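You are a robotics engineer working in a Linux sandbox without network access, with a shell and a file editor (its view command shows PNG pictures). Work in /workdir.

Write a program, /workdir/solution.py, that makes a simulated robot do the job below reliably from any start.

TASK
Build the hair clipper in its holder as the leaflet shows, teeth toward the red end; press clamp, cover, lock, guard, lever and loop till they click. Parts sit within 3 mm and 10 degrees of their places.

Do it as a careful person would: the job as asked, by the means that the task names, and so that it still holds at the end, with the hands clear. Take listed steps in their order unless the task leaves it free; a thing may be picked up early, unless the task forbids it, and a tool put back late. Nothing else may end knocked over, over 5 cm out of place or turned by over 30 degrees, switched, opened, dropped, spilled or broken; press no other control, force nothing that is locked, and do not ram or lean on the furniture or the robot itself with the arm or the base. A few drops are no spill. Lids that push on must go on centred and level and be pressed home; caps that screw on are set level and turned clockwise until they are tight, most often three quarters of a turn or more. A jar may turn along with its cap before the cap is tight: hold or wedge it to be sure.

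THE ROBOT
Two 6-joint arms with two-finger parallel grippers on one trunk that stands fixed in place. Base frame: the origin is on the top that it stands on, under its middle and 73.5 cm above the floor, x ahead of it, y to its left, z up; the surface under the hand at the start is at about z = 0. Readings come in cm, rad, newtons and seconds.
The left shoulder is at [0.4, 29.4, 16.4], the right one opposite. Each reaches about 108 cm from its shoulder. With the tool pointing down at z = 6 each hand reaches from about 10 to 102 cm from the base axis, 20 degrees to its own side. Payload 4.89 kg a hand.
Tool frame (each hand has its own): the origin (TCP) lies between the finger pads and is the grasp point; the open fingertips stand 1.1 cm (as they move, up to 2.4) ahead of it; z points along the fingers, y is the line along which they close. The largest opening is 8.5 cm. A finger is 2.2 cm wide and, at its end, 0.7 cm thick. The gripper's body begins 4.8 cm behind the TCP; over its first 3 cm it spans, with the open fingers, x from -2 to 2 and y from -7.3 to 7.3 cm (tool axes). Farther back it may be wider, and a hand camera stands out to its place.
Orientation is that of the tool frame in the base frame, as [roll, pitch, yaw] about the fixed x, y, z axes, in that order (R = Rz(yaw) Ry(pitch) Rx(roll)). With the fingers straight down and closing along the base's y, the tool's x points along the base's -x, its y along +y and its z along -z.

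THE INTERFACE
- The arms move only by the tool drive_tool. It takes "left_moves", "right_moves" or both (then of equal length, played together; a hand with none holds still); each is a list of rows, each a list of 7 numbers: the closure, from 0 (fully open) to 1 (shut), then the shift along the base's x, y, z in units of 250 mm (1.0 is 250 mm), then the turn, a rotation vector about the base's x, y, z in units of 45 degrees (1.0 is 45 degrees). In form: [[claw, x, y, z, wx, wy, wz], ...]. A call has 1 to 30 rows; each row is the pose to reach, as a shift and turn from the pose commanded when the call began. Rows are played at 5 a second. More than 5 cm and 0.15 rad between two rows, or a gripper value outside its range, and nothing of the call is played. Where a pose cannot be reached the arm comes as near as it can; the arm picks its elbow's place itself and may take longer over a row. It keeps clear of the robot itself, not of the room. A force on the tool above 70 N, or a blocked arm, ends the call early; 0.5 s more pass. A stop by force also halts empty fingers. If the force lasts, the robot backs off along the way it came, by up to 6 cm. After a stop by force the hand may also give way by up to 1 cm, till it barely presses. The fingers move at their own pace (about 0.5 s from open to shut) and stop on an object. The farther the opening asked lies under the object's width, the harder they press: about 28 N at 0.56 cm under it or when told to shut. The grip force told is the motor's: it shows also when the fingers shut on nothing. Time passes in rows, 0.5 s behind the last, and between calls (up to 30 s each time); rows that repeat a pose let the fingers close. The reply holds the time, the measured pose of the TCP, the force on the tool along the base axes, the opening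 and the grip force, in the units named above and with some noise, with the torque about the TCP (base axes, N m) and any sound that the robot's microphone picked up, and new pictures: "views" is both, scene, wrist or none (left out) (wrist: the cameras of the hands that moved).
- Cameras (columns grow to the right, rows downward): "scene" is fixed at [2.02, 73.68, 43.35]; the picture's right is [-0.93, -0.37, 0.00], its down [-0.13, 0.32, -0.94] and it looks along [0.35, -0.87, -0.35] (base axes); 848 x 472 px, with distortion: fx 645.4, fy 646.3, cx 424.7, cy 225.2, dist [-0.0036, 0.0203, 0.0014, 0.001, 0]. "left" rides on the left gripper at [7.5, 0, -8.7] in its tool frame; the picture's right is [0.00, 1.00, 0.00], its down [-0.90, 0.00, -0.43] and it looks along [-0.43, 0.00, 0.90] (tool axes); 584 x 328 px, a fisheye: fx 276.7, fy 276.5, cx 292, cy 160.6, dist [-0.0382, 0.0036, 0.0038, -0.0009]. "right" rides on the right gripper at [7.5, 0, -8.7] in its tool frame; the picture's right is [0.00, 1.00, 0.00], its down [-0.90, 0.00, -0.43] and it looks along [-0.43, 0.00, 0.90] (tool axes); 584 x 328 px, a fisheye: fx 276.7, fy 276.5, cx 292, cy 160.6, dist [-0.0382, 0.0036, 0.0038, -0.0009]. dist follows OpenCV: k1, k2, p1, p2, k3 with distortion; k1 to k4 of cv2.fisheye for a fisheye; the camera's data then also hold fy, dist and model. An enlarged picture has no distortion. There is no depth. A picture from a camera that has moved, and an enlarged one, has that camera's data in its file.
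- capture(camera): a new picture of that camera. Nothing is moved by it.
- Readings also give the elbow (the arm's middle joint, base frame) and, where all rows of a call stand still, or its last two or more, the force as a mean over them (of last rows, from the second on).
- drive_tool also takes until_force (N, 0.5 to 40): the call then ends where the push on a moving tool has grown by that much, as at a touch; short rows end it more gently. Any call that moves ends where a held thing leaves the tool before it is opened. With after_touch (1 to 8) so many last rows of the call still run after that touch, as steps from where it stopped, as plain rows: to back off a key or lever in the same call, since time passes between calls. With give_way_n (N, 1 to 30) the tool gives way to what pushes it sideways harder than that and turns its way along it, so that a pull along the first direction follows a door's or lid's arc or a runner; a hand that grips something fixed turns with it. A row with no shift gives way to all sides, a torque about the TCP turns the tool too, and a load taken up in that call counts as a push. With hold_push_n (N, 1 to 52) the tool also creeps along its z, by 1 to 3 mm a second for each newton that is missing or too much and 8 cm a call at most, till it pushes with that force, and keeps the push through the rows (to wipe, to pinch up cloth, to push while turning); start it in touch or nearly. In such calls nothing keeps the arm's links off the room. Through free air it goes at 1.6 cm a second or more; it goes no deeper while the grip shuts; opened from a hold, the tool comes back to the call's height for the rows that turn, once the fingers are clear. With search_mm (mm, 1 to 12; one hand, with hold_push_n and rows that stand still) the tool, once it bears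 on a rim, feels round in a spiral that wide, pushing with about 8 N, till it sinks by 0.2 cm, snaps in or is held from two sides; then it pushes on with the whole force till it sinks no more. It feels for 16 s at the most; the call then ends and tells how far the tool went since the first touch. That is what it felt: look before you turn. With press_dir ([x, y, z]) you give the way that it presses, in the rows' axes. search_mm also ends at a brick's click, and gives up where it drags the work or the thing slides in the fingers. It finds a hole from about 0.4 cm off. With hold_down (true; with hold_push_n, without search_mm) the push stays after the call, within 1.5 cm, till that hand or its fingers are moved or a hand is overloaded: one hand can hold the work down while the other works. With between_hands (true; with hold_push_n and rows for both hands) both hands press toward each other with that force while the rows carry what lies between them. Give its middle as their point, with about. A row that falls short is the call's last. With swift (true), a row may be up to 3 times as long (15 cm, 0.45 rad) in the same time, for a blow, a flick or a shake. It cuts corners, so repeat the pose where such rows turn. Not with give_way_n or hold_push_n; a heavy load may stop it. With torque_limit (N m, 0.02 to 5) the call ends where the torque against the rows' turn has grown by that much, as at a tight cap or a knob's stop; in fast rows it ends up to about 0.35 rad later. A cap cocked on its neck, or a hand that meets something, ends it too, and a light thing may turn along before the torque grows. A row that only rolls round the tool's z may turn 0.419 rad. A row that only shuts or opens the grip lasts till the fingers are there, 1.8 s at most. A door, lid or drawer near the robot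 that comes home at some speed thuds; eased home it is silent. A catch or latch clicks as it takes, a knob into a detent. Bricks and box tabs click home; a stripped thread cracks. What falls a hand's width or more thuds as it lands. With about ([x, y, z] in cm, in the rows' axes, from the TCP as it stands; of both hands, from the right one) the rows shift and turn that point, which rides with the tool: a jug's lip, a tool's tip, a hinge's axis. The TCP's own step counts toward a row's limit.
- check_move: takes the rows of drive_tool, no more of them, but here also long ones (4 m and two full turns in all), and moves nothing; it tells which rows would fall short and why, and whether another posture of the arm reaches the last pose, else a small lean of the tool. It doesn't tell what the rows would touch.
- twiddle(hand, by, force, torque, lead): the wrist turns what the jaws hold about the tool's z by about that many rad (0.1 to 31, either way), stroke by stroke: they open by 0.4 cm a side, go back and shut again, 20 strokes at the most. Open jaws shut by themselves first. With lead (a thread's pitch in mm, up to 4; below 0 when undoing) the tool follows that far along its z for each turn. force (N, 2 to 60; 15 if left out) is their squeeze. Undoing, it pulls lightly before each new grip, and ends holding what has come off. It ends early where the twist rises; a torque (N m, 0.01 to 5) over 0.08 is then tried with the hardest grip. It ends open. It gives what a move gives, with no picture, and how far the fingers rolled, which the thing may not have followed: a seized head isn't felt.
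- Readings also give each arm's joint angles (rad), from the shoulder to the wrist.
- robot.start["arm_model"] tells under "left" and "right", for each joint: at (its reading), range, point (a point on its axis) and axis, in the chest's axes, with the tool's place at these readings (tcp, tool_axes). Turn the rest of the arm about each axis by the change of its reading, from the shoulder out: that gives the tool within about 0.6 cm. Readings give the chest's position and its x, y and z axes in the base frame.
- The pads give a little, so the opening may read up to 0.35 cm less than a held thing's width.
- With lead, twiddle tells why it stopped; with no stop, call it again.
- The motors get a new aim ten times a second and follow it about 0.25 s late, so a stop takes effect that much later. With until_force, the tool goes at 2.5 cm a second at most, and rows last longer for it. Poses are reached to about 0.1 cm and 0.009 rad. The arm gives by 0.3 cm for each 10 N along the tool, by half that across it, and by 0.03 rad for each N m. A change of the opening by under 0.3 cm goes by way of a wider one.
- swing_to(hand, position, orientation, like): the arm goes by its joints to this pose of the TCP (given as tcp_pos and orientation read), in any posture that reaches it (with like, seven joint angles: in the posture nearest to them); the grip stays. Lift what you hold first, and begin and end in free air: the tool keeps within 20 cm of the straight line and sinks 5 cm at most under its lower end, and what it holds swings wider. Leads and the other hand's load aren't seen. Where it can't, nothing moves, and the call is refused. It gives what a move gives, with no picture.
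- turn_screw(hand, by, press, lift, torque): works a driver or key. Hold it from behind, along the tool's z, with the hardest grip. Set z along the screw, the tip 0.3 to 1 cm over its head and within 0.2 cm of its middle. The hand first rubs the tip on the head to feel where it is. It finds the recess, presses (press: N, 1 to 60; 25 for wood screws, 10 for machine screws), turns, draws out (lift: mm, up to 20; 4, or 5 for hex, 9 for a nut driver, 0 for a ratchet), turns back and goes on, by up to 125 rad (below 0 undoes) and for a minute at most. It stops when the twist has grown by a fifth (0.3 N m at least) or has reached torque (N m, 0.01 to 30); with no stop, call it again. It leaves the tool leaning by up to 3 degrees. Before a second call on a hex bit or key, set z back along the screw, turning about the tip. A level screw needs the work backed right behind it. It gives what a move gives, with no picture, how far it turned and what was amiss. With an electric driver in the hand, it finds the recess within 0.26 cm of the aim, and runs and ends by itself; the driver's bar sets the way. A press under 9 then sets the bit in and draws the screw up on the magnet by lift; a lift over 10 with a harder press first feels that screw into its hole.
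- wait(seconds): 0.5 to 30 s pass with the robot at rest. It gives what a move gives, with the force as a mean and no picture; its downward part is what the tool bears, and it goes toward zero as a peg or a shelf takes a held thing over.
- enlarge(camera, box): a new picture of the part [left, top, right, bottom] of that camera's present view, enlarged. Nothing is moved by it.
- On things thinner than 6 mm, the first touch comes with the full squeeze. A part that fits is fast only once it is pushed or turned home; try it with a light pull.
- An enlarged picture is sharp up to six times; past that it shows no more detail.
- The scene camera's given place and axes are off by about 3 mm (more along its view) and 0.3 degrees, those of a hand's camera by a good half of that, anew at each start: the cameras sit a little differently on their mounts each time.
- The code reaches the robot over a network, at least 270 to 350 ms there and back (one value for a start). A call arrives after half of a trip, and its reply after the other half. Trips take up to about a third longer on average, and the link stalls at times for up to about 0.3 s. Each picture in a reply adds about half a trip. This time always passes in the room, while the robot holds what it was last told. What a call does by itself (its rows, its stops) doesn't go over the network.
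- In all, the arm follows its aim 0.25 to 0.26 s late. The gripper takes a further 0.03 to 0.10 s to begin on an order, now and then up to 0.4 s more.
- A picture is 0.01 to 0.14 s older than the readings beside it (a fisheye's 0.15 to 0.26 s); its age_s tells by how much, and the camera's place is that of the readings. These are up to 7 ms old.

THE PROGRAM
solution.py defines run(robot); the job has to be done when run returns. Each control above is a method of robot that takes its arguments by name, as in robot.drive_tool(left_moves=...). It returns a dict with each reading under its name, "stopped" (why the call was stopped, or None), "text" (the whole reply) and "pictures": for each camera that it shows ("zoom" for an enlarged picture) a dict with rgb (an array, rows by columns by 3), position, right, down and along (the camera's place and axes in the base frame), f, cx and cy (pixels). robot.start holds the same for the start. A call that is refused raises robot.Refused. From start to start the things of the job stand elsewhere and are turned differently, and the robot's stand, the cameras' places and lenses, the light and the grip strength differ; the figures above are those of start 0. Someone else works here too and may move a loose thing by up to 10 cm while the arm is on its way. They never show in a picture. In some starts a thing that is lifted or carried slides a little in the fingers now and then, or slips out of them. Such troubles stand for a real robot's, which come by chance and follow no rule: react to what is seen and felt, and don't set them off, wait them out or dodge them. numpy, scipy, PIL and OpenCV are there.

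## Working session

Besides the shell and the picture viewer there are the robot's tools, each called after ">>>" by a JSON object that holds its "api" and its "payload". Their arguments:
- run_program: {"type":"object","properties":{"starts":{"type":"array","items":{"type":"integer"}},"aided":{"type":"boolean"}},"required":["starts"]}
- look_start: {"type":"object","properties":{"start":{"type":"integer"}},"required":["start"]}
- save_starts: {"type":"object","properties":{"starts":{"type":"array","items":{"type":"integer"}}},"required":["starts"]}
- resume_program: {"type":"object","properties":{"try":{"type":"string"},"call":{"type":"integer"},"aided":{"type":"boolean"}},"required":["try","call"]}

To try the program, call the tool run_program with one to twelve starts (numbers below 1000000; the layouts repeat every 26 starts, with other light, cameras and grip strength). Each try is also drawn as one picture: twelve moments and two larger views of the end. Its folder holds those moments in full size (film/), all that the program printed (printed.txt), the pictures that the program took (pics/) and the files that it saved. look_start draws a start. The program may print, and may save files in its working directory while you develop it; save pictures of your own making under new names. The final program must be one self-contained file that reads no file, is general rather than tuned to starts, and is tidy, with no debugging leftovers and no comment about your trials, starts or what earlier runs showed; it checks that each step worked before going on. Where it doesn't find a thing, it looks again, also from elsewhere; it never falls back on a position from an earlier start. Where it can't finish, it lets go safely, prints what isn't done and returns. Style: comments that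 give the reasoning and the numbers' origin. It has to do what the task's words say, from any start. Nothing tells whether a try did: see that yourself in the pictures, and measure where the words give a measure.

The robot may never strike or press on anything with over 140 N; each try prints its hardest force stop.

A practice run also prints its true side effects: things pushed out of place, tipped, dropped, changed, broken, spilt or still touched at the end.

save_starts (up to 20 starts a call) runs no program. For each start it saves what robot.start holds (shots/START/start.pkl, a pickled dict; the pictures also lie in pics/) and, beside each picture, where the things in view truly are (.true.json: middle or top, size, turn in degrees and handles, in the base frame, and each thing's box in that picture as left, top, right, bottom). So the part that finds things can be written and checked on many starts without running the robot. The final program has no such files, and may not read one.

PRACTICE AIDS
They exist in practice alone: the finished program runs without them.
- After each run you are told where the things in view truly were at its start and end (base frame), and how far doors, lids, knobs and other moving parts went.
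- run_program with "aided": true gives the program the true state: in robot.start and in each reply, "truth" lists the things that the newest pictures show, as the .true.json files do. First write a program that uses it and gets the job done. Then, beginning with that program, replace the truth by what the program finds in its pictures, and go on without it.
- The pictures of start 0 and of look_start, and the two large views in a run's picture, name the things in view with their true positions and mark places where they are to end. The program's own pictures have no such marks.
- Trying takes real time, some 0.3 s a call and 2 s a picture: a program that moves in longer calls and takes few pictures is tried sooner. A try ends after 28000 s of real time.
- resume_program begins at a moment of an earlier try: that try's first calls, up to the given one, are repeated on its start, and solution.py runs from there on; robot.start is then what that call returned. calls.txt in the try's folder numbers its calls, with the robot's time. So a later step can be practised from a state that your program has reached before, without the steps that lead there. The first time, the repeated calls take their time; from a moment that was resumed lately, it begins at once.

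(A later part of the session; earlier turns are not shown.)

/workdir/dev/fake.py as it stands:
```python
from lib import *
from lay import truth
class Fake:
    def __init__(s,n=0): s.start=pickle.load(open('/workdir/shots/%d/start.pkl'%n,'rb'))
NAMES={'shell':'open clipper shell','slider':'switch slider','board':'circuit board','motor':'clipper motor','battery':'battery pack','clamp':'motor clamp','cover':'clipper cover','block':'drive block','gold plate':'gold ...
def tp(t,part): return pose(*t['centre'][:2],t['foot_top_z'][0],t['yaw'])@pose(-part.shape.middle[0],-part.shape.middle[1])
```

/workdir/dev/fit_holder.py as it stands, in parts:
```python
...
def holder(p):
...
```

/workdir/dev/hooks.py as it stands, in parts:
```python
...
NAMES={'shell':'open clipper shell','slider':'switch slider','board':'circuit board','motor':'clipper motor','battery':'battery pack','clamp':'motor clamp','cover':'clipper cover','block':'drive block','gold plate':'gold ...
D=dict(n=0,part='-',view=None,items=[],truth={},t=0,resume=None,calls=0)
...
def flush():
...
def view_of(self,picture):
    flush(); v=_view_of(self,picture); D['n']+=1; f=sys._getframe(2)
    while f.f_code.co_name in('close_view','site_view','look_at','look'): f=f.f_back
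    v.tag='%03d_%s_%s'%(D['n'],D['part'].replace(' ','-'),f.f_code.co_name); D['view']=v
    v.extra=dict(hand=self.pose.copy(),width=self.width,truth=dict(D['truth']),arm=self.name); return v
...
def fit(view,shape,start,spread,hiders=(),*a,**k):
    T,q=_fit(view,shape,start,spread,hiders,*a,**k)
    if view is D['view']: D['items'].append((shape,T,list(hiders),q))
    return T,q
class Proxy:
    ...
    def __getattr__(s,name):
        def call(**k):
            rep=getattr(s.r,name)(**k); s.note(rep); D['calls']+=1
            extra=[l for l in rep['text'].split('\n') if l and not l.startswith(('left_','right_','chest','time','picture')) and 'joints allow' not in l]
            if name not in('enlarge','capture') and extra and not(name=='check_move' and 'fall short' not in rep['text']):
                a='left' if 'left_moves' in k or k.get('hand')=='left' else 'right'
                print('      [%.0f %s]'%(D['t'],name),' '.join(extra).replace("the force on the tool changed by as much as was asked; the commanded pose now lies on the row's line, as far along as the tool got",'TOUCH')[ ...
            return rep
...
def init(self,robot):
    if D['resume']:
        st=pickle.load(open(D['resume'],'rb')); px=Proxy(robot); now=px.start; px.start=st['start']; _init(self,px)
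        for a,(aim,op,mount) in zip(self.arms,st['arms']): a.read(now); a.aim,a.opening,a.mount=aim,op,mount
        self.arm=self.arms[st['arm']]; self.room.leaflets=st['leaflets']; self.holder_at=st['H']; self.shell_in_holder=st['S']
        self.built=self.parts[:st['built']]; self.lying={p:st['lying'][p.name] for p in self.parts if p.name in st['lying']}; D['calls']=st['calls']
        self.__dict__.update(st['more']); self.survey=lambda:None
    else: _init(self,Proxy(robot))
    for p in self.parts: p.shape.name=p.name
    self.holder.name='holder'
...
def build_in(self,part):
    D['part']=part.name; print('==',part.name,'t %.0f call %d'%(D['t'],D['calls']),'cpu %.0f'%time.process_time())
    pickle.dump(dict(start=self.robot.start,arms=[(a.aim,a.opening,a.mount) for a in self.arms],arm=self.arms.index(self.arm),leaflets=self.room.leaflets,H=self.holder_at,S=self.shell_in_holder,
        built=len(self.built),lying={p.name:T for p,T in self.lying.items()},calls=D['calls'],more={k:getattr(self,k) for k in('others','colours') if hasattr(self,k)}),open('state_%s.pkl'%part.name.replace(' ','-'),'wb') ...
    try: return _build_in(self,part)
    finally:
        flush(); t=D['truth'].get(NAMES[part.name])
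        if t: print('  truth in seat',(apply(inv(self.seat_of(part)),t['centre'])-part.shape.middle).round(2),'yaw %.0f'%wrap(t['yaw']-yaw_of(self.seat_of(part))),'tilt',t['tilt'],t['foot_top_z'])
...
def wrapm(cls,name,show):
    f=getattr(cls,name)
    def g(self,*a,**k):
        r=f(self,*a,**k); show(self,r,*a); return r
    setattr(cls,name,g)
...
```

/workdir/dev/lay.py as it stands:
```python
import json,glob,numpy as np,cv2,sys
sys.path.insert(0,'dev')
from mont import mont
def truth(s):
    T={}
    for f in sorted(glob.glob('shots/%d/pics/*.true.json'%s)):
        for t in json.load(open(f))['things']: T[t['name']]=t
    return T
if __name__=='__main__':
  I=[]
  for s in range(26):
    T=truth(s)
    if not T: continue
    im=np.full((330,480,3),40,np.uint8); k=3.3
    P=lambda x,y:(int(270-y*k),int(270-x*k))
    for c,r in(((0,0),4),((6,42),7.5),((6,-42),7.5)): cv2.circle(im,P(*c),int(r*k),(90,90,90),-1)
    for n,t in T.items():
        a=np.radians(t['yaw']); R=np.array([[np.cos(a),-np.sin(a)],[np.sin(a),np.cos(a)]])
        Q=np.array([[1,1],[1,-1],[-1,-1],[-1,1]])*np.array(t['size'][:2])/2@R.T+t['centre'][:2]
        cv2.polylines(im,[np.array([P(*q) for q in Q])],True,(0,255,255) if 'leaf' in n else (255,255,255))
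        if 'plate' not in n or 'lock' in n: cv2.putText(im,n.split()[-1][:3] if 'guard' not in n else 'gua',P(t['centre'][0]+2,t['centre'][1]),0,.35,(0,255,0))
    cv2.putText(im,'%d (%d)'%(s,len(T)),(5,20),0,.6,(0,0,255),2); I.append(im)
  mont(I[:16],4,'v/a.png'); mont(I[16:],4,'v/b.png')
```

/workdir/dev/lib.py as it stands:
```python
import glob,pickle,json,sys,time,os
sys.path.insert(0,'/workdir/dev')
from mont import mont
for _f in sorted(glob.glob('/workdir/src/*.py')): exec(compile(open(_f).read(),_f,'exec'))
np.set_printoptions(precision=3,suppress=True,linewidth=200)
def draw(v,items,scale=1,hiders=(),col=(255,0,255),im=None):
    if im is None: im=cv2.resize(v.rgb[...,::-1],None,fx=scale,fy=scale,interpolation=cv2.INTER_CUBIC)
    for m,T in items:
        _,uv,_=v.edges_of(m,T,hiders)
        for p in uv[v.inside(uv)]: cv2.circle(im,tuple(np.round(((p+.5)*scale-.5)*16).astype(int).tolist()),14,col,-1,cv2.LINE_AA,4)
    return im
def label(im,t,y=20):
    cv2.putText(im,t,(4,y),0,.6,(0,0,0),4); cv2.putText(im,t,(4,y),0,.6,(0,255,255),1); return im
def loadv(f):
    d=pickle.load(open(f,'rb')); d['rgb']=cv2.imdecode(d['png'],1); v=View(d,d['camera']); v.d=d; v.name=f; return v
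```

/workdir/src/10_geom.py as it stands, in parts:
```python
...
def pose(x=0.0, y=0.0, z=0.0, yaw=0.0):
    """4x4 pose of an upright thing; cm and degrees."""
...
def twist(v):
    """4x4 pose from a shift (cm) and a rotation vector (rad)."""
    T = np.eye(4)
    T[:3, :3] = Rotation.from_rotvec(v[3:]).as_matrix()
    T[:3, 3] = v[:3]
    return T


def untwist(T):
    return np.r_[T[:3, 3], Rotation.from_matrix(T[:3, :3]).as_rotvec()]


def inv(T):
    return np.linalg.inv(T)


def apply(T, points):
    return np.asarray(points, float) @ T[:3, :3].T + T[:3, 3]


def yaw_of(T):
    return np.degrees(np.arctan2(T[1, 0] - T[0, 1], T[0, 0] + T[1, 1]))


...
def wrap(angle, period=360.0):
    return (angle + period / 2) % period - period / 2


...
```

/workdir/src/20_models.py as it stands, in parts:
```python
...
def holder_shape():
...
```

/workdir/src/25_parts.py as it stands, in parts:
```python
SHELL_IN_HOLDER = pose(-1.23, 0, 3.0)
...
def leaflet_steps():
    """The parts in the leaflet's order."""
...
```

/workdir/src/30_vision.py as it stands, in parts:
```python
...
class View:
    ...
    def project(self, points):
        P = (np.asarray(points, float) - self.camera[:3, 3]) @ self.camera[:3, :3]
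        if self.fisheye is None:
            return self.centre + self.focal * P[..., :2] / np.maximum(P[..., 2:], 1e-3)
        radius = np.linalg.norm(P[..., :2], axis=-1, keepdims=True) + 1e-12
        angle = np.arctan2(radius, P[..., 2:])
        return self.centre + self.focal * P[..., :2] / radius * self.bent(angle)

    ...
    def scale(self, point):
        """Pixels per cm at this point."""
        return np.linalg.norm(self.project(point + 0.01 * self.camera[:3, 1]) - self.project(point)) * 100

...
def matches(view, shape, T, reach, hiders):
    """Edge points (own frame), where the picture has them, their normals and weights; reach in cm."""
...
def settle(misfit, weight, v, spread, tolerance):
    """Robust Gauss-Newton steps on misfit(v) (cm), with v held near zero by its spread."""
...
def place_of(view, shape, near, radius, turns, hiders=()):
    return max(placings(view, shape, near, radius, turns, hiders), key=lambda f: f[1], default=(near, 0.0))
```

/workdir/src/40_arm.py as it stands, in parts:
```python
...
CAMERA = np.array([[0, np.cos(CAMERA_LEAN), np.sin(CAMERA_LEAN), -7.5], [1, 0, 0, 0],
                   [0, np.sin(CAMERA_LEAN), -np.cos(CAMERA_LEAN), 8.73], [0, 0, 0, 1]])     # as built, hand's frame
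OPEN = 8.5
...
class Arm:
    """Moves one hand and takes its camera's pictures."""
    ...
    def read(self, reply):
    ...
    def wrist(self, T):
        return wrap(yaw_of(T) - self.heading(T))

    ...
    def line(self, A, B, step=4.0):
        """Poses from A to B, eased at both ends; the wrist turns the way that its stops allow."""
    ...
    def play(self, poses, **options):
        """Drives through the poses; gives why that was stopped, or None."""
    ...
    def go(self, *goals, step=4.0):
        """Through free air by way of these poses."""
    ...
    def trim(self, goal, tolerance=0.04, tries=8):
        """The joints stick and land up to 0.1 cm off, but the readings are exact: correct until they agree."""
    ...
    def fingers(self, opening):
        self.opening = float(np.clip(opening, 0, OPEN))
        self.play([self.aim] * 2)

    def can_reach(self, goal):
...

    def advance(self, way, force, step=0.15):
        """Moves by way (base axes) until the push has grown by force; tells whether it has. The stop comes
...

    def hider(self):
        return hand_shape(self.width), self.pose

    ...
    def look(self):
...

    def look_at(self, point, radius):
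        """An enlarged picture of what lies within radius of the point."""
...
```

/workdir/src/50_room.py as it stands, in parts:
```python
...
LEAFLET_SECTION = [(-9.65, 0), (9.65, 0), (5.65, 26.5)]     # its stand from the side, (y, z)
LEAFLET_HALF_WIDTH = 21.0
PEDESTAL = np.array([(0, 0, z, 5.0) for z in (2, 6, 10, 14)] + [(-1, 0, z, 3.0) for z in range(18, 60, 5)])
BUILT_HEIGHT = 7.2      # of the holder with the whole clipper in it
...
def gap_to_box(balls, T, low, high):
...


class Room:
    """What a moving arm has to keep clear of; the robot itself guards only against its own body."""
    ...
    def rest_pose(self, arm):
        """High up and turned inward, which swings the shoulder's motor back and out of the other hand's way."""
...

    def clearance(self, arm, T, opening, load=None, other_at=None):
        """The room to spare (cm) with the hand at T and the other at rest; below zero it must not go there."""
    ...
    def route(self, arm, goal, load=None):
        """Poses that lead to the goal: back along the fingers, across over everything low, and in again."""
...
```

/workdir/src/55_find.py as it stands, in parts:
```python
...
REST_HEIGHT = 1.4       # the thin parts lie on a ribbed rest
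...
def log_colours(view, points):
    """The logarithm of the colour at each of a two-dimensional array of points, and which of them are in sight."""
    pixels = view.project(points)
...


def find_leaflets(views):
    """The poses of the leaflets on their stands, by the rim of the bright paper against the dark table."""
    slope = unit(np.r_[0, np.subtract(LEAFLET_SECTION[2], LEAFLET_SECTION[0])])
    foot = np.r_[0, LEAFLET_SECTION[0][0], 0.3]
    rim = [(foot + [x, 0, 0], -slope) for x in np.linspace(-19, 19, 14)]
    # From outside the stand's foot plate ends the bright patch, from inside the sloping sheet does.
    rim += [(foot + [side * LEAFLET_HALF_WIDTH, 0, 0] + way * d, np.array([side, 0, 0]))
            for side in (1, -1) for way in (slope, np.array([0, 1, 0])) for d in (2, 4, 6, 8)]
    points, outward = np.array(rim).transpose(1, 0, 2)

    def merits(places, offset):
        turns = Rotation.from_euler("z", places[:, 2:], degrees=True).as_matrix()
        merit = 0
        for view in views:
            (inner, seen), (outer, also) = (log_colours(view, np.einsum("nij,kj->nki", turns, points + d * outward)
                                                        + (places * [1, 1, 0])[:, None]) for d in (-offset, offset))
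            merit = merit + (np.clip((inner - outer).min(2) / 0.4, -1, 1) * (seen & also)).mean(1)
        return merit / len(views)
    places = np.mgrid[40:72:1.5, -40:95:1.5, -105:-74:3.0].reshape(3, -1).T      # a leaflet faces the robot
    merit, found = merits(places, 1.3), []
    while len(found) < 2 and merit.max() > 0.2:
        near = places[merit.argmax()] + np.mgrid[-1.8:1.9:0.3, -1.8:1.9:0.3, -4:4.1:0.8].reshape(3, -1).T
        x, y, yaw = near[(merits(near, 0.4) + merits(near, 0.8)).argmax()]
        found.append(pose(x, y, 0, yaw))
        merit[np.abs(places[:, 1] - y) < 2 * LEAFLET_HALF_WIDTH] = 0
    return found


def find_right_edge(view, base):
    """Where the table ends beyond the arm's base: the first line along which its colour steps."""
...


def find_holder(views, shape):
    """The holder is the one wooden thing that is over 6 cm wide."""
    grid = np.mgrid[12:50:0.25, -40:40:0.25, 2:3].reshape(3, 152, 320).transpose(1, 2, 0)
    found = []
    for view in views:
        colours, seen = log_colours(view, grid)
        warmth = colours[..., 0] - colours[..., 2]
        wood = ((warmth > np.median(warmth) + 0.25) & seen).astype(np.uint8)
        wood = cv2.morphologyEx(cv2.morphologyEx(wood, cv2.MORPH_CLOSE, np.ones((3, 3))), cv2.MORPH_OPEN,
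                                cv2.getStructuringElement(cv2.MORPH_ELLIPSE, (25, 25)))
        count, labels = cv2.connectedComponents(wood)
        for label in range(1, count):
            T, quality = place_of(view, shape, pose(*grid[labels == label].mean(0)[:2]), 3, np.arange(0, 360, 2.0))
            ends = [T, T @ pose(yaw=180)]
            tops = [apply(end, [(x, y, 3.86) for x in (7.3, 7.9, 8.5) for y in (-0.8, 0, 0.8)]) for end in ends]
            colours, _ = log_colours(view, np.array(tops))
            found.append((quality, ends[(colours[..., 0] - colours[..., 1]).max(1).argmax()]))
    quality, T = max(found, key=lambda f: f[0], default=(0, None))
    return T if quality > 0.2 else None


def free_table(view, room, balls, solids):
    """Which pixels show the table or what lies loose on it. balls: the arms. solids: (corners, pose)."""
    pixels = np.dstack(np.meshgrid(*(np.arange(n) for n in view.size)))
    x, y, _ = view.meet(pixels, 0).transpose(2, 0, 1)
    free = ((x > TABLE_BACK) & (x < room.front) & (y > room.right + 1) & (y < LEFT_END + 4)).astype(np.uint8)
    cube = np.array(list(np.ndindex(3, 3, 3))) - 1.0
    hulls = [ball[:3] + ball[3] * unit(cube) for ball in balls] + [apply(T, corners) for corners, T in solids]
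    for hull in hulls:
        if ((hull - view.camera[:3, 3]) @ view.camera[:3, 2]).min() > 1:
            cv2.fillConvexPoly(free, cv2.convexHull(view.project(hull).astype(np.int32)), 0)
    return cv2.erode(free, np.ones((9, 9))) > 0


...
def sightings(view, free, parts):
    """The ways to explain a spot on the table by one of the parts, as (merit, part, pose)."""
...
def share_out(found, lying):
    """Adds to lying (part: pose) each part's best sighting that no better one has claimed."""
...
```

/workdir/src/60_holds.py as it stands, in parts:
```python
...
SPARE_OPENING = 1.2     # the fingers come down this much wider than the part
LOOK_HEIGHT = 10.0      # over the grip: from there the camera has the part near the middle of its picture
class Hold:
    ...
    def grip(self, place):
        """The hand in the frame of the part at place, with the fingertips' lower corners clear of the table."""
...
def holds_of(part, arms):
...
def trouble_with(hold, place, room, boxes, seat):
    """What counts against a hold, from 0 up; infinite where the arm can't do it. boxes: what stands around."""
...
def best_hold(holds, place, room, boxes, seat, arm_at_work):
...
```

```bash
cd /workdir && cat > src/80_job.py <<'E'
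# ---------------------------------------------------------------- the job

ALL_ROUND = np.arange(0, 360, 4.0)
SQUEEZE = 0.8           # the fingers are asked this far under the part's width, for their full force
FOUND = 0.42            # the least share of a part's edges that counts as seeing it
LEAFLET_CORNERS = np.array([(x, y, z) for x in (-LEAFLET_HALF_WIDTH, LEAFLET_HALF_WIDTH) for y, z in LEAFLET_SECTION])


class Failed(Exception):
    """A step did not work."""


def camera_over(point, yaw, distance):
    """The upright hand's pose that has the point in the middle of its camera's picture."""
    camera = pose(yaw=yaw) @ CAMERA
    return pose(*(point - camera[:3, 2] * distance - camera[:3, 3]), yaw)


class Job:
    def __init__(self, robot):
        self.robot = robot
        self.arms = [Arm(robot, "left"), Arm(robot, "right")]
        self.arm = self.arms[0]
        self.room = Room(self.arms)
        self.parts = leaflet_steps()
        self.holder = holder_shape()
        self.holder_at = None
        self.shell_in_holder = SHELL_IN_HOLDER
        self.built = []
        self.lying = {}     # where the parts on the table were last seen
        self.lost_at = {}   # where a part that is missing was last known to be

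    def seat_of(self, part):
        return self.holder_at @ self.shell_in_holder @ part.seat

    def travel(self, goal, load=None):
        self.arm.go(*self.room.route(self.arm, goal, load), step=4.0 if load is None else 3.0)

    def use(self, arm):
        """One arm works while the other rests."""
        if arm is not self.arm:
            self.travel(self.room.rest_pose(self.arm))
            self.arm = arm

    # ------------------------------------------------------------ looking round

    def survey(self):
        """Each arm in turn looks over its half of the table and learns how its camera sits."""
        for arm in self.arms:
            arm.go(pose(z=max(0, 34 - arm.pose[2, 3])) @ arm.pose)      # well over the leaflets, 26.5 cm high
        wide, found = [], []
        for arm in self.arms[::-1]:
            self.use(arm)
            for x, y in ((30, 25), (26, 8), (34, 15)):
                self.travel(pose(x, y * arm.side, 50))
                wide.append(arm.look())
                self.room.leaflets = find_leaflets(wide)
                if self.holder_at is None:
                    self.holder_at = find_holder(wide[-1], self.holder)
                if self.room.leaflets and self.holder_at is not None:
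                    break
            else:
                raise Failed("the holder or the leaflet is not to be seen")
            self.room.right = find_right_edge(wide[0], self.arms[1].base)
            self.room.front = apply(self.room.leaflets[0], LEAFLET_CORNERS)[:, 0].max()
            found += self.sweep(self.parts)
            self.calibrate()
        share_out(found, self.lying)

    def sweep(self, parts):
        """Sightings on this arm's half of the table: from outside and from inside, to see round the arm's base."""
        side, found = self.arm.side, []
        for hand, y in ((pose(25, 8 * side, 50, 90 * side), 14), (pose(34, 42.2 * side + 3.7, 50, -90 * side), 34)):
            self.travel(hand)
            for x in (15, 48):
                found += self.sight(np.array([x, y * side, 0.0]), 22, parts)
        return found

    def sight(self, point, radius, parts):
        view = self.arm.look_at(point, radius)
        balls = np.vstack([arm.balls(arm.pose, arm.opening)[6:] for arm in self.arms] + [PEDESTAL])
        solids = [(LEAFLET_CORNERS, T) for T in self.room.leaflets] + [(self.holder.hull, self.holder_at)]
        return sightings(view, free_table(view, self.room, balls, solids), parts)

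    def search(self, part):
        """Looks round where the part was last known to be, and then over the whole table."""
        self.arm.opening = OPEN
        if part in self.lost_at:
            x, y = self.lost_at.pop(part)
            over = [pose(x + dx, y, 34, yaw) for dx in (0, -6) for yaw in (0, 45, -45, 90, -90)]
            self.travel(max(over, key=lambda T: min(1, self.room.clearance(self.arm, T, OPEN))))
            share_out([s for s in self.sight(np.array([x, y, 0]), 15, [part]) if s[0] > 0.4], self.lying)
        if part not in self.lying:
            found = []
            for arm in sorted(self.arms, key=lambda arm: arm is not self.arm):
                self.use(arm)
                found += self.sweep(self.parts[len(self.built):])
            self.lying = {}
            share_out(found, self.lying)
        if part not in self.lying:
            raise Failed("it is nowhere to be seen")

    def calibrate(self):
        """Finds how the camera sits on its mount, and the holder's exact place, from four sides of the holder."""
        arm, views = self.arm, []
        arm.opening = OPEN
        sides = [(camera_over(apply(self.holder_at, [x, 0, 2]), yaw_of(self.holder_at) + turn, distance), x, distance)
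                 for x, turn, distance in ((0, 90, 26), (6, 0, 18), (-6, 180, 18), (0, -90, 26))]
        for T, x, distance in sorted(sides, key=lambda side: arm.wrist(side[0]) * arm.side):
            point = apply(self.holder_at, [x, 0, 2])
            options = [camera_over(point, yaw_of(T) + turn, distance + more) for more in (0, 8) for turn in (0, 25, -25)]
            self.travel(max(options, key=lambda T: min(1, self.room.clearance(arm, T, OPEN))))
            view, hiders = arm.look_at(point, distance / 2), [arm.hider()]
            views.append((view, view.camera, hiders, place_of(view, self.holder, self.holder_at, 1.5, (-2, 0, 2), hiders)[0]))
        # The mount is off by about 0.15 cm and 3 mrad; the holder stands level on the table.
        spread, u = np.array([0.2, 0.2, 0.3, 0.005, 0.005, 0.005, 0.5, 0.5, 0.03, 0, 0, 0.02]), np.zeros(12)
        start = views[0][3]

        def misfit(u):
            misses = []
            for (view, camera, _, _), (points, pixels, normals, _) in zip(views, seen):
                view.camera = camera @ twist(u[:6])
                miss = view.project(apply(start @ twist(u[6:]), points)) - pixels
                misses.append((miss * normals).sum(1) / view.scale(start[:3, 3]))
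            return np.concatenate(misses)
        for first, reach, tolerance in ((True, 0.1, 0.2), (False, 0.1, 0.04), (False, 0.08, 0.03)):
            seen = []
            for view, camera, hiders, alone in views:
                view.camera = camera @ twist(u[:6])
                seen.append(matches(view, self.holder, alone if first else start @ twist(u[6:]), reach, hiders))
            u = settle(misfit, np.concatenate([s[3] for s in seen]), u, spread, tolerance)
        arm.mount, self.holder_at = arm.mount @ twist(u[:6]), start @ twist(u[6:])

    # ------------------------------------------------------------ picking up

    def boxes_around(self, part):
        boxes = [(T, other.low, other.high) for other, T in self.lying.items() if other is not part]
        boxes.append((self.holder_at, (-11.5, -4.5, 0), (11.5, 4.5, 1.2)))
        return boxes + [(self.holder_at, (-11.5, -3.5, 0), (10.5, 3, BUILT_HEIGHT))]

    def choose(self, part, holds):
        hold = best_hold(holds, self.lying[part], self.room, self.boxes_around(part), self.seat_of(part), self.arm)
        if hold is None:
            raise Failed("no hand can get at it")
        return hold

    def pick(self, part):
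        """Takes the part from the table; gives the hold and the part's pose in the hand."""
        holds = holds_of(part, self.arms)
        for _ in range(8):
            if part not in self.lying:
                self.search(part)
            hold = self.choose(part, holds)
            self.use(hold.arm)
            arm = self.arm
            arm.opening = min(OPEN, hold.width + 3)
            self.travel(hold.hand(self.lying[part]) @ pose(z=LOOK_HEIGHT))
            if not self.recognise(part):
                continue
            hold = self.choose(part, holds)
            if hold.arm is not arm:
                continue
            arm.opening = hold.width + SPARE_OPENING
            above = part.high[2] - hold.tips[2, 3] + 0.3
            self.travel(hold.hand(self.lying[part]) @ pose(z=above + 1.2))
            if not arm.can_reach(hold.hand(self.lying[part])):
                holds = [other for other in holds if other.key != hold.key]
                continue
            held = self.grasp(part, hold, above)
            if held is not None:
                return hold, held
        raise Failed("it could not be picked up")

    def recognise(self, part):
        """Looks at where the part was last seen, and notes where it lies now."""
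        T = self.lying.pop(part)
        view = self.arm.look_at(apply(T, part.shape.middle), part.shape.reach + 2)
        self.lost_at[part] = apply(T, part.shape.middle)[:2]
        T, quality = max((place_of(view, part.shape, pose(z=level - T[2, 3]) @ T, 2, ALL_ROUND, [self.arm.hider()])
                          for level in {0, REST_HEIGHT * part.on_rest}), key=lambda f: f[1])
        if quality > FOUND:
            self.lying[part] = T
        return quality > FOUND

    def close_view(self, part, T):
        return self.arm.look_at(apply(T, part.shape.middle), min(7, part.shape.reach + 1))

    def grasp(self, part, hold, above):
        """From just over the part: a last look, down and close. Gives its pose in the hand, or None."""
        arm, T = self.arm, self.lying[part]
        T, quality = fit(self.close_view(part, T), part.shape, T, [0.2, 0.2, 0, 0, 0, 0.05], [arm.hider()])
        if quality < FOUND:
            return None
        hand = hold.hand(T)
        arm.go(hand @ pose(z=above))
        arm.trim(hand @ pose(z=above), 0.07)
        arm.advance(hand[:3, 3] - arm.pose[:3, 3], 5, 0.4)
        if np.linalg.norm(hand[:3, 3] - arm.pose[:3, 3]) > 0.3:
            return None
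        arm.trim(hand, 0.06, 4)
        arm.fingers(hold.width - SQUEEZE)
        if not self.holding(hold):
            arm.fingers(hold.width + SPARE_OPENING)
            return None
        del self.lying[part]
        # The pads have centred and squared it; it still lies at its level.
        square = arm.pose @ inv(hold.grip(T))
        square = pose(*square[:2, 3], T[2, 3], yaw_of(square))
        T, _ = fit(self.close_view(part, square), part.shape, square, [0.1, 0.1, 0, 0, 0, 0.02], [arm.hider()])
        return inv(arm.pose) @ T

    def holding(self, hold):
        return abs(self.arm.width - hold.width) < 0.35

    def in_fingers(self, view, part, held):
        """The part's pose in the hand now, or None: between the pads it can slide, and turn about the closing line."""
        hand, hiders = self.arm.pose, [self.arm.hider()]
        about = hand @ pose(*apply(held, part.shape.middle))
        T, quality = fit(view, part.shape, hand @ held, [0.1, 0.1, 0, 0, 0, 0.02], hiders, about)
        quality += 0.05     # more freedom always fits a little better
        for x, z, pitch in sorted(np.ndindex(3, 3, 3), key=np.count_nonzero):
            start = about @ twist([(0, 0.5, -0.5)[x], 0, -0.5 * z, 0, (0, 0.25, -0.25)[pitch], 0])
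            moved, better = fit(view, part.shape, start @ inv(about) @ hand @ held, [0.3, 0.05, 0.3, 0.01, 0.15, 0.01],
                                hiders, start, (0.3, 0.2, 0.12, 0.07, 0.05, 0.05))
            if better > quality:
                T, quality = moved, better
            if quality > 0.68:
                break
        return inv(hand) @ T if quality > FOUND else None

    def move_aside(self, part, hold, held):
        """Sets the part down on a free spot from which its own grip can take it."""
        arm, boxes = self.arm, self.boxes_around(part)
        direct = [other for other in holds_of(part, self.arms) if other.direct and not other.cost]
        own, now = pose(*part.shape.middle[:2]), arm.pose @ held
        places = [(np.hypot(x - now[0, 3], y - now[1, 3]) + abs(turn) / 30, pose(x, y, 0, yaw_of(now) + turn) @ inv(own))
                  for x in range(14, 46, 3) for y in range(-30, 31, 3) for turn in (0, 45, -45, 90, -90)]
        for _, T in sorted(places, key=lambda place: place[0]):
            balls = np.c_[apply(T, part.box), np.full(len(part.box), 3.0)]
            if all(gap_to_box(balls, *box) > 0 for box in boxes) and \
                    trouble_with(hold, T @ inv(hold.turn), self.room, boxes, self.seat_of(part)) == 0 and \
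                    any(trouble_with(other, T, self.room, boxes, self.seat_of(part)) == 0 for other in direct):
                break
        else:
            raise Failed("there is no free spot to take it anew")
        self.travel(pose(z=1.2) @ T @ inv(held), apply(held, part.box))
        arm.advance([0, 0, -1.6], 3)
        arm.fingers(hold.width + SPARE_OPENING)
        self.lying[part] = T

    # ------------------------------------------------------------ building in

    def site(self, view, hiders):
        """Where this picture has the holder and the shell. Taken from the same picture as the part in the hand,
        what is left of the camera's error drops out between them."""
        shell = self.parts[0]
        hiders = hiders + [(part.shape, self.seat_of(part)) for part in self.built[1:]]
        in_holder = [(shell.shape, self.seat_of(shell))] if self.built else []
        H, _ = fit(view, self.holder, self.holder_at, [0.05, 0.05, 0, 0, 0, 0.003], hiders + in_holder)
        S = H @ self.shell_in_holder
        if self.built:
            S, _ = fit(view, shell.shape, S, [0.05, 0.05, 0, 0, 0, 0.005], hiders)
        return H, S

    def site_view(self, part, point):
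        return self.arm.look_at(point, 6.5 if part.shape.reach > 5 else 4.5)

    def seat_seen(self, view, part, hiders):
        _, S = self.site(view, hiders)
        if part.name == "guard":
            # It clips onto the steel plate, which has some play on its pins.
            plate, lock = self.built[-2:]
            T, _ = fit(view, plate.shape, S @ plate.seat, [0.05, 0.1, 0, 0, 0, 0.02], hiders + [(lock.shape, S @ lock.seat)])
            S = T @ inv(plate.seat)
        return S @ part.seat

    def lower(self, part, goal):
        """Brings the hand down to the goal; tells whether the part is home."""
        arm = self.arm
        arm.heard = ""

        def gap():
            return arm.pose[2, 3] - goal[2, 3] - part.drop

        above = pose(z=part.entry + 0.3) @ goal
        arm.go(above)
        arm.trim(above)
        arm.advance([0, 0, -part.entry - 0.6], 5 if part.clicks else 3)
        if gap() > 0.15 and "snap" not in arm.heard:
            arm.feel_round()
        if not part.clicks:
            return gap() < 0.15
        # At some 24 N the parts begin to slide in the fingers, and the guard levers the lock off.
        for force in (9, 14):
            if "snap" not in arm.heard:
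                arm.advance([0, 0, -1.0], force, 0.1)
        return "snap" in arm.heard

    def insert(self, part, hold, held):
        """Puts the part on its seat and lets go, or else lays it down again; tells whether it is on its seat."""
        arm = self.arm
        for _ in range(3):
            self.travel(pose(z=part.entry + 1.5) @ self.seat_of(part) @ inv(held), apply(held, part.box))
            view = self.site_view(part, apply(arm.pose @ held, part.shape.middle) - [0, 0, 1])
            now = self.in_fingers(view, part, held)
            if now is None:
                break
            held = now
            if self.lower(part, self.seat_seen(view, part, [arm.hider(), (part.shape, arm.pose @ held)]) @ inv(held)):
                arm.fingers(hold.width + 0.6)
                arm.go(pose(z=2) @ arm.aim)
                arm.opening = OPEN
                arm.go(pose(z=2.5) @ arm.aim)
                return True
        self.move_aside(part, hold, held)
        return False

    def seated(self, part):
        """Whether the picture has the part on its seat."""
        arm = self.arm
        view, hiders = self.site_view(part, apply(self.seat_of(part), part.shape.middle)), [arm.hider()]
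        self.built.append(part)
        H, S = self.site(view, hiders)
        self.shell_in_holder = inv(H) @ S
        T, quality = fit(view, part.shape, S @ part.seat, [0.15, 0.15, 0, 0.02, 0.02, 0.05], hiders)
        print("  seated", untwist(inv(S @ part.seat) @ T), "%.2f" % quality, "shell", untwist(self.shell_in_holder)[[0, 1, 5]])
        return True

    def build_in(self, part):
        for _ in range(6):
            hold, held = self.pick(part)
            try:
                if not hold.direct:
                    self.move_aside(part, hold, held)
                elif self.insert(part, hold, held) and self.seated(part):
                    return
            except Stopped:
                if self.holding(hold):
                    raise
                self.lost_at[part] = self.arm.pose[:2, 3]
        raise Failed("it would not go in")

    def run(self):
        try:
            self.survey()
            for part in self.parts[len(self.built):]:
                self.build_in(part)
            self.travel(self.room.rest_pose(self.arm))
        except (Failed, Stopped, self.robot.Refused) as trouble:
            print(f"Stopped: {trouble}. Not built in:", ", ".join(part.name for part in self.parts[len(self.built):]))


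def run(robot):
    Job(robot).run()
E
python3 - <<'E'
s=open('/workdir/src/40_arm.py').read()
s=s.replace('''    def hider(self):''','''    def feel_round(self):
        """Lets a thing that bears on a rim find its way in."""
        self.play([self.aim] * 3, hold_push_n=8, search_mm=2)
        self.aim = self.pose.copy()

    def hider(self):''')
open('/workdir/src/40_arm.py','w').write(s)
s=open('/workdir/src/55_find.py').read()
old=s[s.index('def find_holder('):s.index('def free_table(')]
new='''def find_holder(view, shape):
    """The holder is the one wooden thing that is over 6 cm wide; its x points to the red end."""
    grid = np.mgrid[12:50:0.25, -40:40:0.25, 2:3].reshape(3, 152, 320).transpose(1, 2, 0)
    colours, seen = log_colours(view, grid)
    warmth = colours[..., 0] - colours[..., 2]
    wood = ((warmth > np.median(warmth) + 0.25) & seen).astype(np.uint8)
    wood = cv2.morphologyEx(cv2.morphologyEx(wood, cv2.MORPH_CLOSE, np.ones((3, 3))), cv2.MORPH_OPEN,
                            cv2.getStructuringElement(cv2.MORPH_ELLIPSE, (25, 25)))
    count, labels = cv2.connectedComponents(wood)
    T, quality = max((place_of(view, shape, pose(*grid[labels == label].mean(0)[:2]), 3, np.arange(0, 360, 2.0))
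                      for label in range(1, count)), key=lambda f: f[1], default=(None, 0))
    if quality < 0.2:
        return None
    ends = [T, T @ pose(yaw=180)]
    tops = [apply(end, [(x, y, 3.86) for x in (7.3, 7.9, 8.5) for y in (-0.8, 0, 0.8)]) for end in ends]
    colours, _ = log_colours(view, np.array(tops))
    return ends[(colours[..., 0] - colours[..., 1]).max(1).argmax()]


'''
s=s.replace(old,new)
s=s.replace('''        merit = 0
        for view in views:''','''        merit = []
        for view in views:''').replace('''            merit = merit + (np.clip((inner - outer).min(2) / 0.4, -1, 1) * (seen & also)).mean(1)
        return merit / len(views)''','''            merit.append((np.clip((inner - outer).min(2) / 0.4, -1, 1) * (seen & also)).mean(1))
        return np.max(merit, axis=0)''').replace("merit.max() > 0.2:","merit.max() > 0.3:")
open('/workdir/src/55_find.py','w').write(s)
s=open('/workdir/dev/hooks.py').read()
s=s.replace("'chest','time','picture'))","'chest','time','picture','head pan'))")
s=s.replace("self.room.leaflets=st['leaflets'];","self.room.leaflets,self.room.right,self.room.front=st['leaflets'];").replace("leaflets=self.room.leaflets,H=","leaflets=(self.room.leaflets,self.room.right,self.room.front),H=")
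s=s.replace("print('      [%.0f %s]'%(D['t'],name),' '.join(extra)","print('      [%.0f %d]'%(D['t'],D['calls']),' '.join(extra).replace('; the commanded pose is now the measured one','')")
s+='''
wrapm(Job,'in_fingers',lambda s,r,v,p,h:print('  in fingers',None if r is None else untwist(inv(pose(*apply(h,p.shape.middle)))@r@inv(h)@pose(*apply(h,p.shape.middle))).round(2),'q %.2f'%max(i[3] for i in D['items']),'w',s.arm.width))
wrapm(Job,'lower',lambda s,r,p,g:print('  lower',r,'off',(inv(s.holder_at)[:3,:3]@(s.arm.pose-g)[:3,3]).round(2),'F',s.arm.force,'w',s.arm.width))
wrapm(Job,'recognise',lambda s,r,p:print('  recognise',r,'q',np.round(sorted([i[3] for i in D['items']])[::-1][:3],2),err(s,p)))
wrapm(Job,'search',lambda s,r,p:print('  search',err(s,p)))
wrapm(Job,'move_aside',lambda s,r,p,*a:print('  moved aside',s.lying[p][:2,3]))
wrapm(Job,'survey',lambda s,r:print('  survey',[(T[:2,3].round(1).tolist(),round(yaw_of(T))) for T in s.room.leaflets],[(t['centre'][:2],t['yaw']) for n,t in D['truth'].items() if 'leaflet' in n],'right',s.room.right,'missing',[p.name for p in s.parts if p not in s.lying]))
def err(s,p):
    t=D['truth'].get(NAMES[p.name])
    if not t: return ''
    if p not in s.lying: return 'truth %s yaw %s tilt %s'%(t['centre'],t['yaw'],t['tilt'])
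    return 'at %s err %s %.0f tilt %s'%(t['centre'],(apply(s.lying[p],p.shape.middle)-t['centre'])[:2].round(1),wrap(yaw_of(s.lying[p])-t['yaw'],360/p.fold),t['tilt'])
_run=Job.run
def jrun(self):
    import io,contextlib,traceback
    log=open('log.txt','w',buffering=1)
    with contextlib.redirect_stdout(log):
        try: _run(self)
        except Exception: traceback.print_exc(file=log)
        flush()
    print(len(self.built),open('log.txt').read()[-120:] if len(self.built)<14 else 'all')
Job.run=jrun
'''
s=s.replace("self.survey=lambda:None","self.survey=lambda:None").replace("'close_view','site_view','look_at','look'","'close_view','site_view','look_at','look'")
open('/workdir/dev/hooks.py','w').write(s)
E
./mk hooks && python3 - <<'E'
import sys;sys.path.insert(0,'/workdir/dev')
from fake import *
r=Fake(); arms=L,R=Arm(r,'left'),Arm(r,'right'); room=Room(arms); room.right=-50
for a in arms:
    s=a.side
    print(a.base,[round(room.clearance(a,T,OPEN),1) for T in (room.rest_pose(a),pose(30,25*s,50),pose(26,8*s,50),pose(34,15*s,50),pose(25,8*s,50,90*s),pose(34,42.2*s+3.7,50,-90*s))])
E
```

```text
[ 6. 42.] [np.float64(14.1), np.float64(17.6), np.float64(14.0), np.float64(18.3), np.float64(11.7), np.float64(10.5)]
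[  6. -42.] [np.float64(0.5), np.float64(1.9), np.float64(-1.0), np.float64(0.8), np.float64(-1.4), np.float64(0.1)]
```

>>> {"api": "run_program", "payload": {"starts": [1,2,3,4], "aided": true}}

```text
start 1: the program ran to its end; ended at 845 s after 465 calls; force stops 0; side effects: none; picture: runs/017_start1/film.png
truly, at the start (base frame, cm): open clipper shell middle [22.8, 28.3, 1.7], turned 17.0 degrees; switch slider middle [14.9, -8.3, 0.9], turned 16.0 degrees; circuit board middle [38.0, -28.9, 2.0], turned -60.0 degrees; battery pack middle [33.7, 16.9, 1.0], turned 39.0 degrees; clipper motor middle [21.4, 0.7, 0.9], turned 101.0 degrees; drive block middle [54.8, -37.3, 0.5], turned -134.0 degrees; gold comb plate middle [40.9, -33.8, 1.5], turned -60.0 degrees; steel comb plate middle [44.3, -39.7, 1.6], turned -60.0 degrees; motor clamp middle [41.3, 18.3, 0.8], turned -119.0 degrees; clipper cover middle [45.1, -14.4, 1.0], turned 68.0 degrees; plate lock middle [13.3, -14.8, 0.5], turned 146.0 degrees; grey guard comb middle [23.6, -17.6, 0.9], turned 116.0 degrees; taper lever middle [25.2, 8.3, 0.6], turned -104.0 degrees; hanging loop middle [44.4, 7.1, 0.5], turned 47.0 degrees; clipper leaflet middle [60.9, -9.5, 13.3], turned -90.0 degrees; ribbed rest middle [41.4, -34.7, 0.7], turned -60.0 degrees
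truly, at the end (base frame, cm): open clipper shell middle [34.3, -8.2, 4.7], turned -91.0 degrees; switch slider middle [35.1, -8.9, 4.3], turned 89.0 degrees; circuit board middle [35.0, -8.9, 5.0], turned -91.0 degrees; battery pack middle [35.0, -4.6, 4.4], turned -91.0 degrees; clipper motor middle [35.0, -12.1, 4.3], turned -91.0 degrees; drive block middle [35.0, -15.6, 5.0], turned -91.0 degrees; gold comb plate middle [35.0, -16.3, 5.6], turned -91.0 degrees; steel comb plate middle [35.0, -16.4, 5.9], turned -90.0 degrees; motor clamp middle [35.0, -11.9, 4.8], turned -91.0 degrees; clipper cover middle [35.1, -7.6, 5.6], turned -91.0 degrees; plate lock middle [35.0, -15.2, 6.6], turned 88.0 degrees; grey guard comb middle [34.9, -17.9, 6.2], turned -91.0 degrees; taper lever middle [31.8, -11.2, 4.8], turned -90.0 degrees; hanging loop middle [35.2, 0.7, 4.7], turned -91.0 degrees
14 all

start 2: the program ran to its end; ended at 502 s after 219 calls; force stops 0; side effects: none; picture: runs/017_start2/film.png
truly, at the start (base frame, cm): open clipper shell middle [32.1, 37.2, 1.7], turned -122.0 degrees; switch slider middle [21.9, 6.8, 0.9], turned -115.0 degrees; circuit board middle [30.3, -23.2, 2.0], turned -92.0 degrees; battery pack middle [39.8, 1.9, 1.0], turned 59.0 degrees; clipper motor middle [7.6, 1.3, 0.9], turned -83.0 degrees; drive block middle [34.9, -44.3, 0.5], turned -59.0 degrees; gold comb plate middle [30.1, -28.9, 1.5], turned -92.0 degrees; steel comb plate middle [29.9, -35.7, 1.6], turned -92.0 degrees; motor clamp middle [39.0, 12.3, 0.8], turned 12.0 degrees; clipper cover middle [47.2, -29.6, 1.0], turned 109.0 degrees; plate lock middle [11.3, -18.5, 0.5], turned -133.0 degrees; grey guard comb middle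 [19.7, -33.9, 0.9], turned 159.0 degrees; taper lever middle [13.3, -11.2, 0.6], turned -14.0 degrees; hanging loop middle [20.3, 13.6, 0.5], turned 62.0 degrees; clipper leaflet middle [54.5, 2.8, 13.3], turned -91.0 degrees
truly, at the end (base frame, cm): open clipper shell middle [29.4, -3.3, 4.7], turned -90.0 degrees; switch slider middle [30.0, -4.0, 4.3], turned -180.0 degrees; circuit board middle [30.1, -4.0, 5.0], turned -90.0 degrees; battery pack middle [31.8, 15.0, 1.3], turned 89.0 degrees; clipper motor middle [30.0, -7.2, 4.3], turned -89.0 degrees; drive block middle [34.9, -44.3, 0.5], turned -59.0 degrees; gold comb plate middle [30.1, -28.9, 1.5], turned -92.0 degrees; steel comb plate middle [29.9, -35.7, 1.6], turned -92.0 degrees; motor clamp middle [39.0, 12.3, 0.8], turned 12.0 degrees; clipper cover middle [47.2, -29.6, 1.0], turned 109.0 degrees; plate lock middle [11.3, -18.5, 0.5], turned -133.0 degrees; grey guard comb middle [19.7, -33.9, 0.9], turned 159.0 degrees; taper lever middle [13.3, -11.2, 0.6], turned -14.0 degrees; hanging loop middle [20.3, 13.6, 0.5], turned 62.0 degrees; clipper leaflet middle [54.5, 2.8, 13.3], turned -91.0 degrees; pink claw clip middle [29.0, 57.0, 1.5], turned -82.0 degrees
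4 t could not be picked up. Not built in: battery, clamp, cover, block, gold plate, steel plate, lock, guard, lever, loop

start 3: the program ran to its end; ended at 808 s after 439 calls; force stops 0; side effects: none; picture: runs/017_start3/film.png
truly, at the start (base frame, cm): open clipper shell middle [39.8, 23.9, 1.7], turned -118.0 degrees; switch slider middle [45.8, 6.6, 0.9], turned -162.0 degrees; circuit board middle [26.0, -24.2, 2.0], turned -95.0 degrees; battery pack middle [18.1, 0.6, 1.0], turned 147.0 degrees; clipper motor middle [26.5, 17.1, 0.9], turned 21.0 degrees; drive block middle [45.5, -5.1, 0.5], turned -34.0 degrees; gold comb plate middle [25.5, -29.9, 1.5], turned -95.0 degrees; steel comb plate middle [24.8, -36.7, 1.6], turned -95.0 degrees; motor clamp middle [21.9, 5.8, 0.8], turned 90.0 degrees; clipper cover middle [15.7, -16.2, 1.0], turned -115.0 degrees; plate lock middle [45.5, -12.2, 0.5], turned -29.0 degrees; grey guard comb middle [35.6, -43.9, 0.9], turned 100.0 degrees; taper lever middle [26.0, -4.4, 0.6], turned 90.0 degrees; hanging loop middle [37.0, 10.6, 0.5], turned -37.0 degrees; clipper leaflet middle [59.6, -2.2, 13.3], turned -92.0 degrees
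truly, at the end (base frame, cm): open clipper shell middle [34.3, -3.2, 4.7], turned -91.0 degrees; circuit board middle [35.1, -3.9, 5.0], turned -91.0 degrees; battery pack middle [35.0, 0.4, 4.4], turned -91.0 degrees; clipper motor middle [35.0, -7.2, 4.3], turned -92.0 degrees; drive block middle [34.9, -10.7, 5.0], turned -91.0 degrees; gold comb plate middle [34.9, -11.3, 5.6], turned -91.0 degrees; steel comb plate middle [34.9, -11.4, 5.9], turned -91.0 degrees; motor clamp middle [35.0, -7.0, 4.8], turned 89.0 degrees; clipper cover middle [35.0, -2.7, 5.6], turned -91.0 degrees; plate lock middle [34.9, -10.3, 6.6], turned -91.0 degrees; grey guard comb middle [34.9, -12.9, 6.2], turned -92.0 degrees; taper lever middle [31.9, -6.2, 4.8], turned -92.0 degrees; hanging loop middle [35.2, 5.7, 4.7], turned -91.0 degrees
14 all

start 4: the program ran to its end; ended at 726 s after 389 calls; force stops 0; side effects: none; picture: runs/017_start4/film.png
truly, at the start (base frame, cm): open clipper shell middle [53.5, 34.5, 1.7], turned -130.0 degrees; switch slider middle [18.4, 30.4, 0.9], turned -37.0 degrees; circuit board middle [25.9, -13.6, 2.0], turned -63.0 degrees; battery pack middle [31.9, 25.1, 1.0], turned 76.0 degrees; clipper motor middle [23.2, 9.1, 0.9], turned 6.0 degrees; drive block middle [12.1, 19.9, 0.5], turned 173.0 degrees; gold comb plate middle [28.5, -18.6, 1.5], turned -63.0 degrees; steel comb plate middle [31.6, -24.7, 1.6], turned -63.0 degrees; motor clamp middle [26.6, -2.0, 0.8], turned -50.0 degrees; clipper cover middle [41.5, -26.4, 1.0], turned 109.0 degrees; plate lock middle [39.5, -15.5, 0.5], turned 2.0 degrees; grey guard comb middle [18.0, -23.4, 0.9], turned 76.0 degrees; taper lever middle [38.3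, 22.5, 0.6], turned 91.0 degrees; hanging loop middle [44.3, -5.9, 0.5], turned 149.0 degrees; clipper leaflet middle [59.5, -4.3, 13.3], turned -89.0 degrees; practice head leaflet middle [61.3, 67.5, 13.3], turned -90.0 degrees
truly, at the end (base frame, cm): open clipper shell middle [34.3, 1.8, 4.7], turned -91.0 degrees; circuit board middle [35.0, 1.1, 5.0], turned -90.0 degrees; battery pack middle [35.0, 5.4, 4.4], turned -91.0 degrees; clipper motor middle [35.0, -2.1, 4.3], turned -91.0 degrees; drive block middle [34.9, -5.6, 5.0], turned -90.0 degrees; gold comb plate middle [34.9, -6.2, 5.6], turned -90.0 degrees; steel comb plate middle [34.9, -6.3, 5.9], turned -91.0 degrees; motor clamp middle [35.0, -1.9, 4.8], turned 89.0 degrees; clipper cover middle [35.0, 2.4, 5.6], turned -91.0 degrees; plate lock middle [35.0, -5.3, 6.7], turned -90.0 degrees; grey guard comb middle [34.9, -7.9, 6.2], turned -89.0 degrees; taper lever middle [31.8, -1.2, 4.8], turned -90.0 degrees; hanging loop middle [35.1, 10.7, 4.7], turned -90.0 degrees
14 all
```

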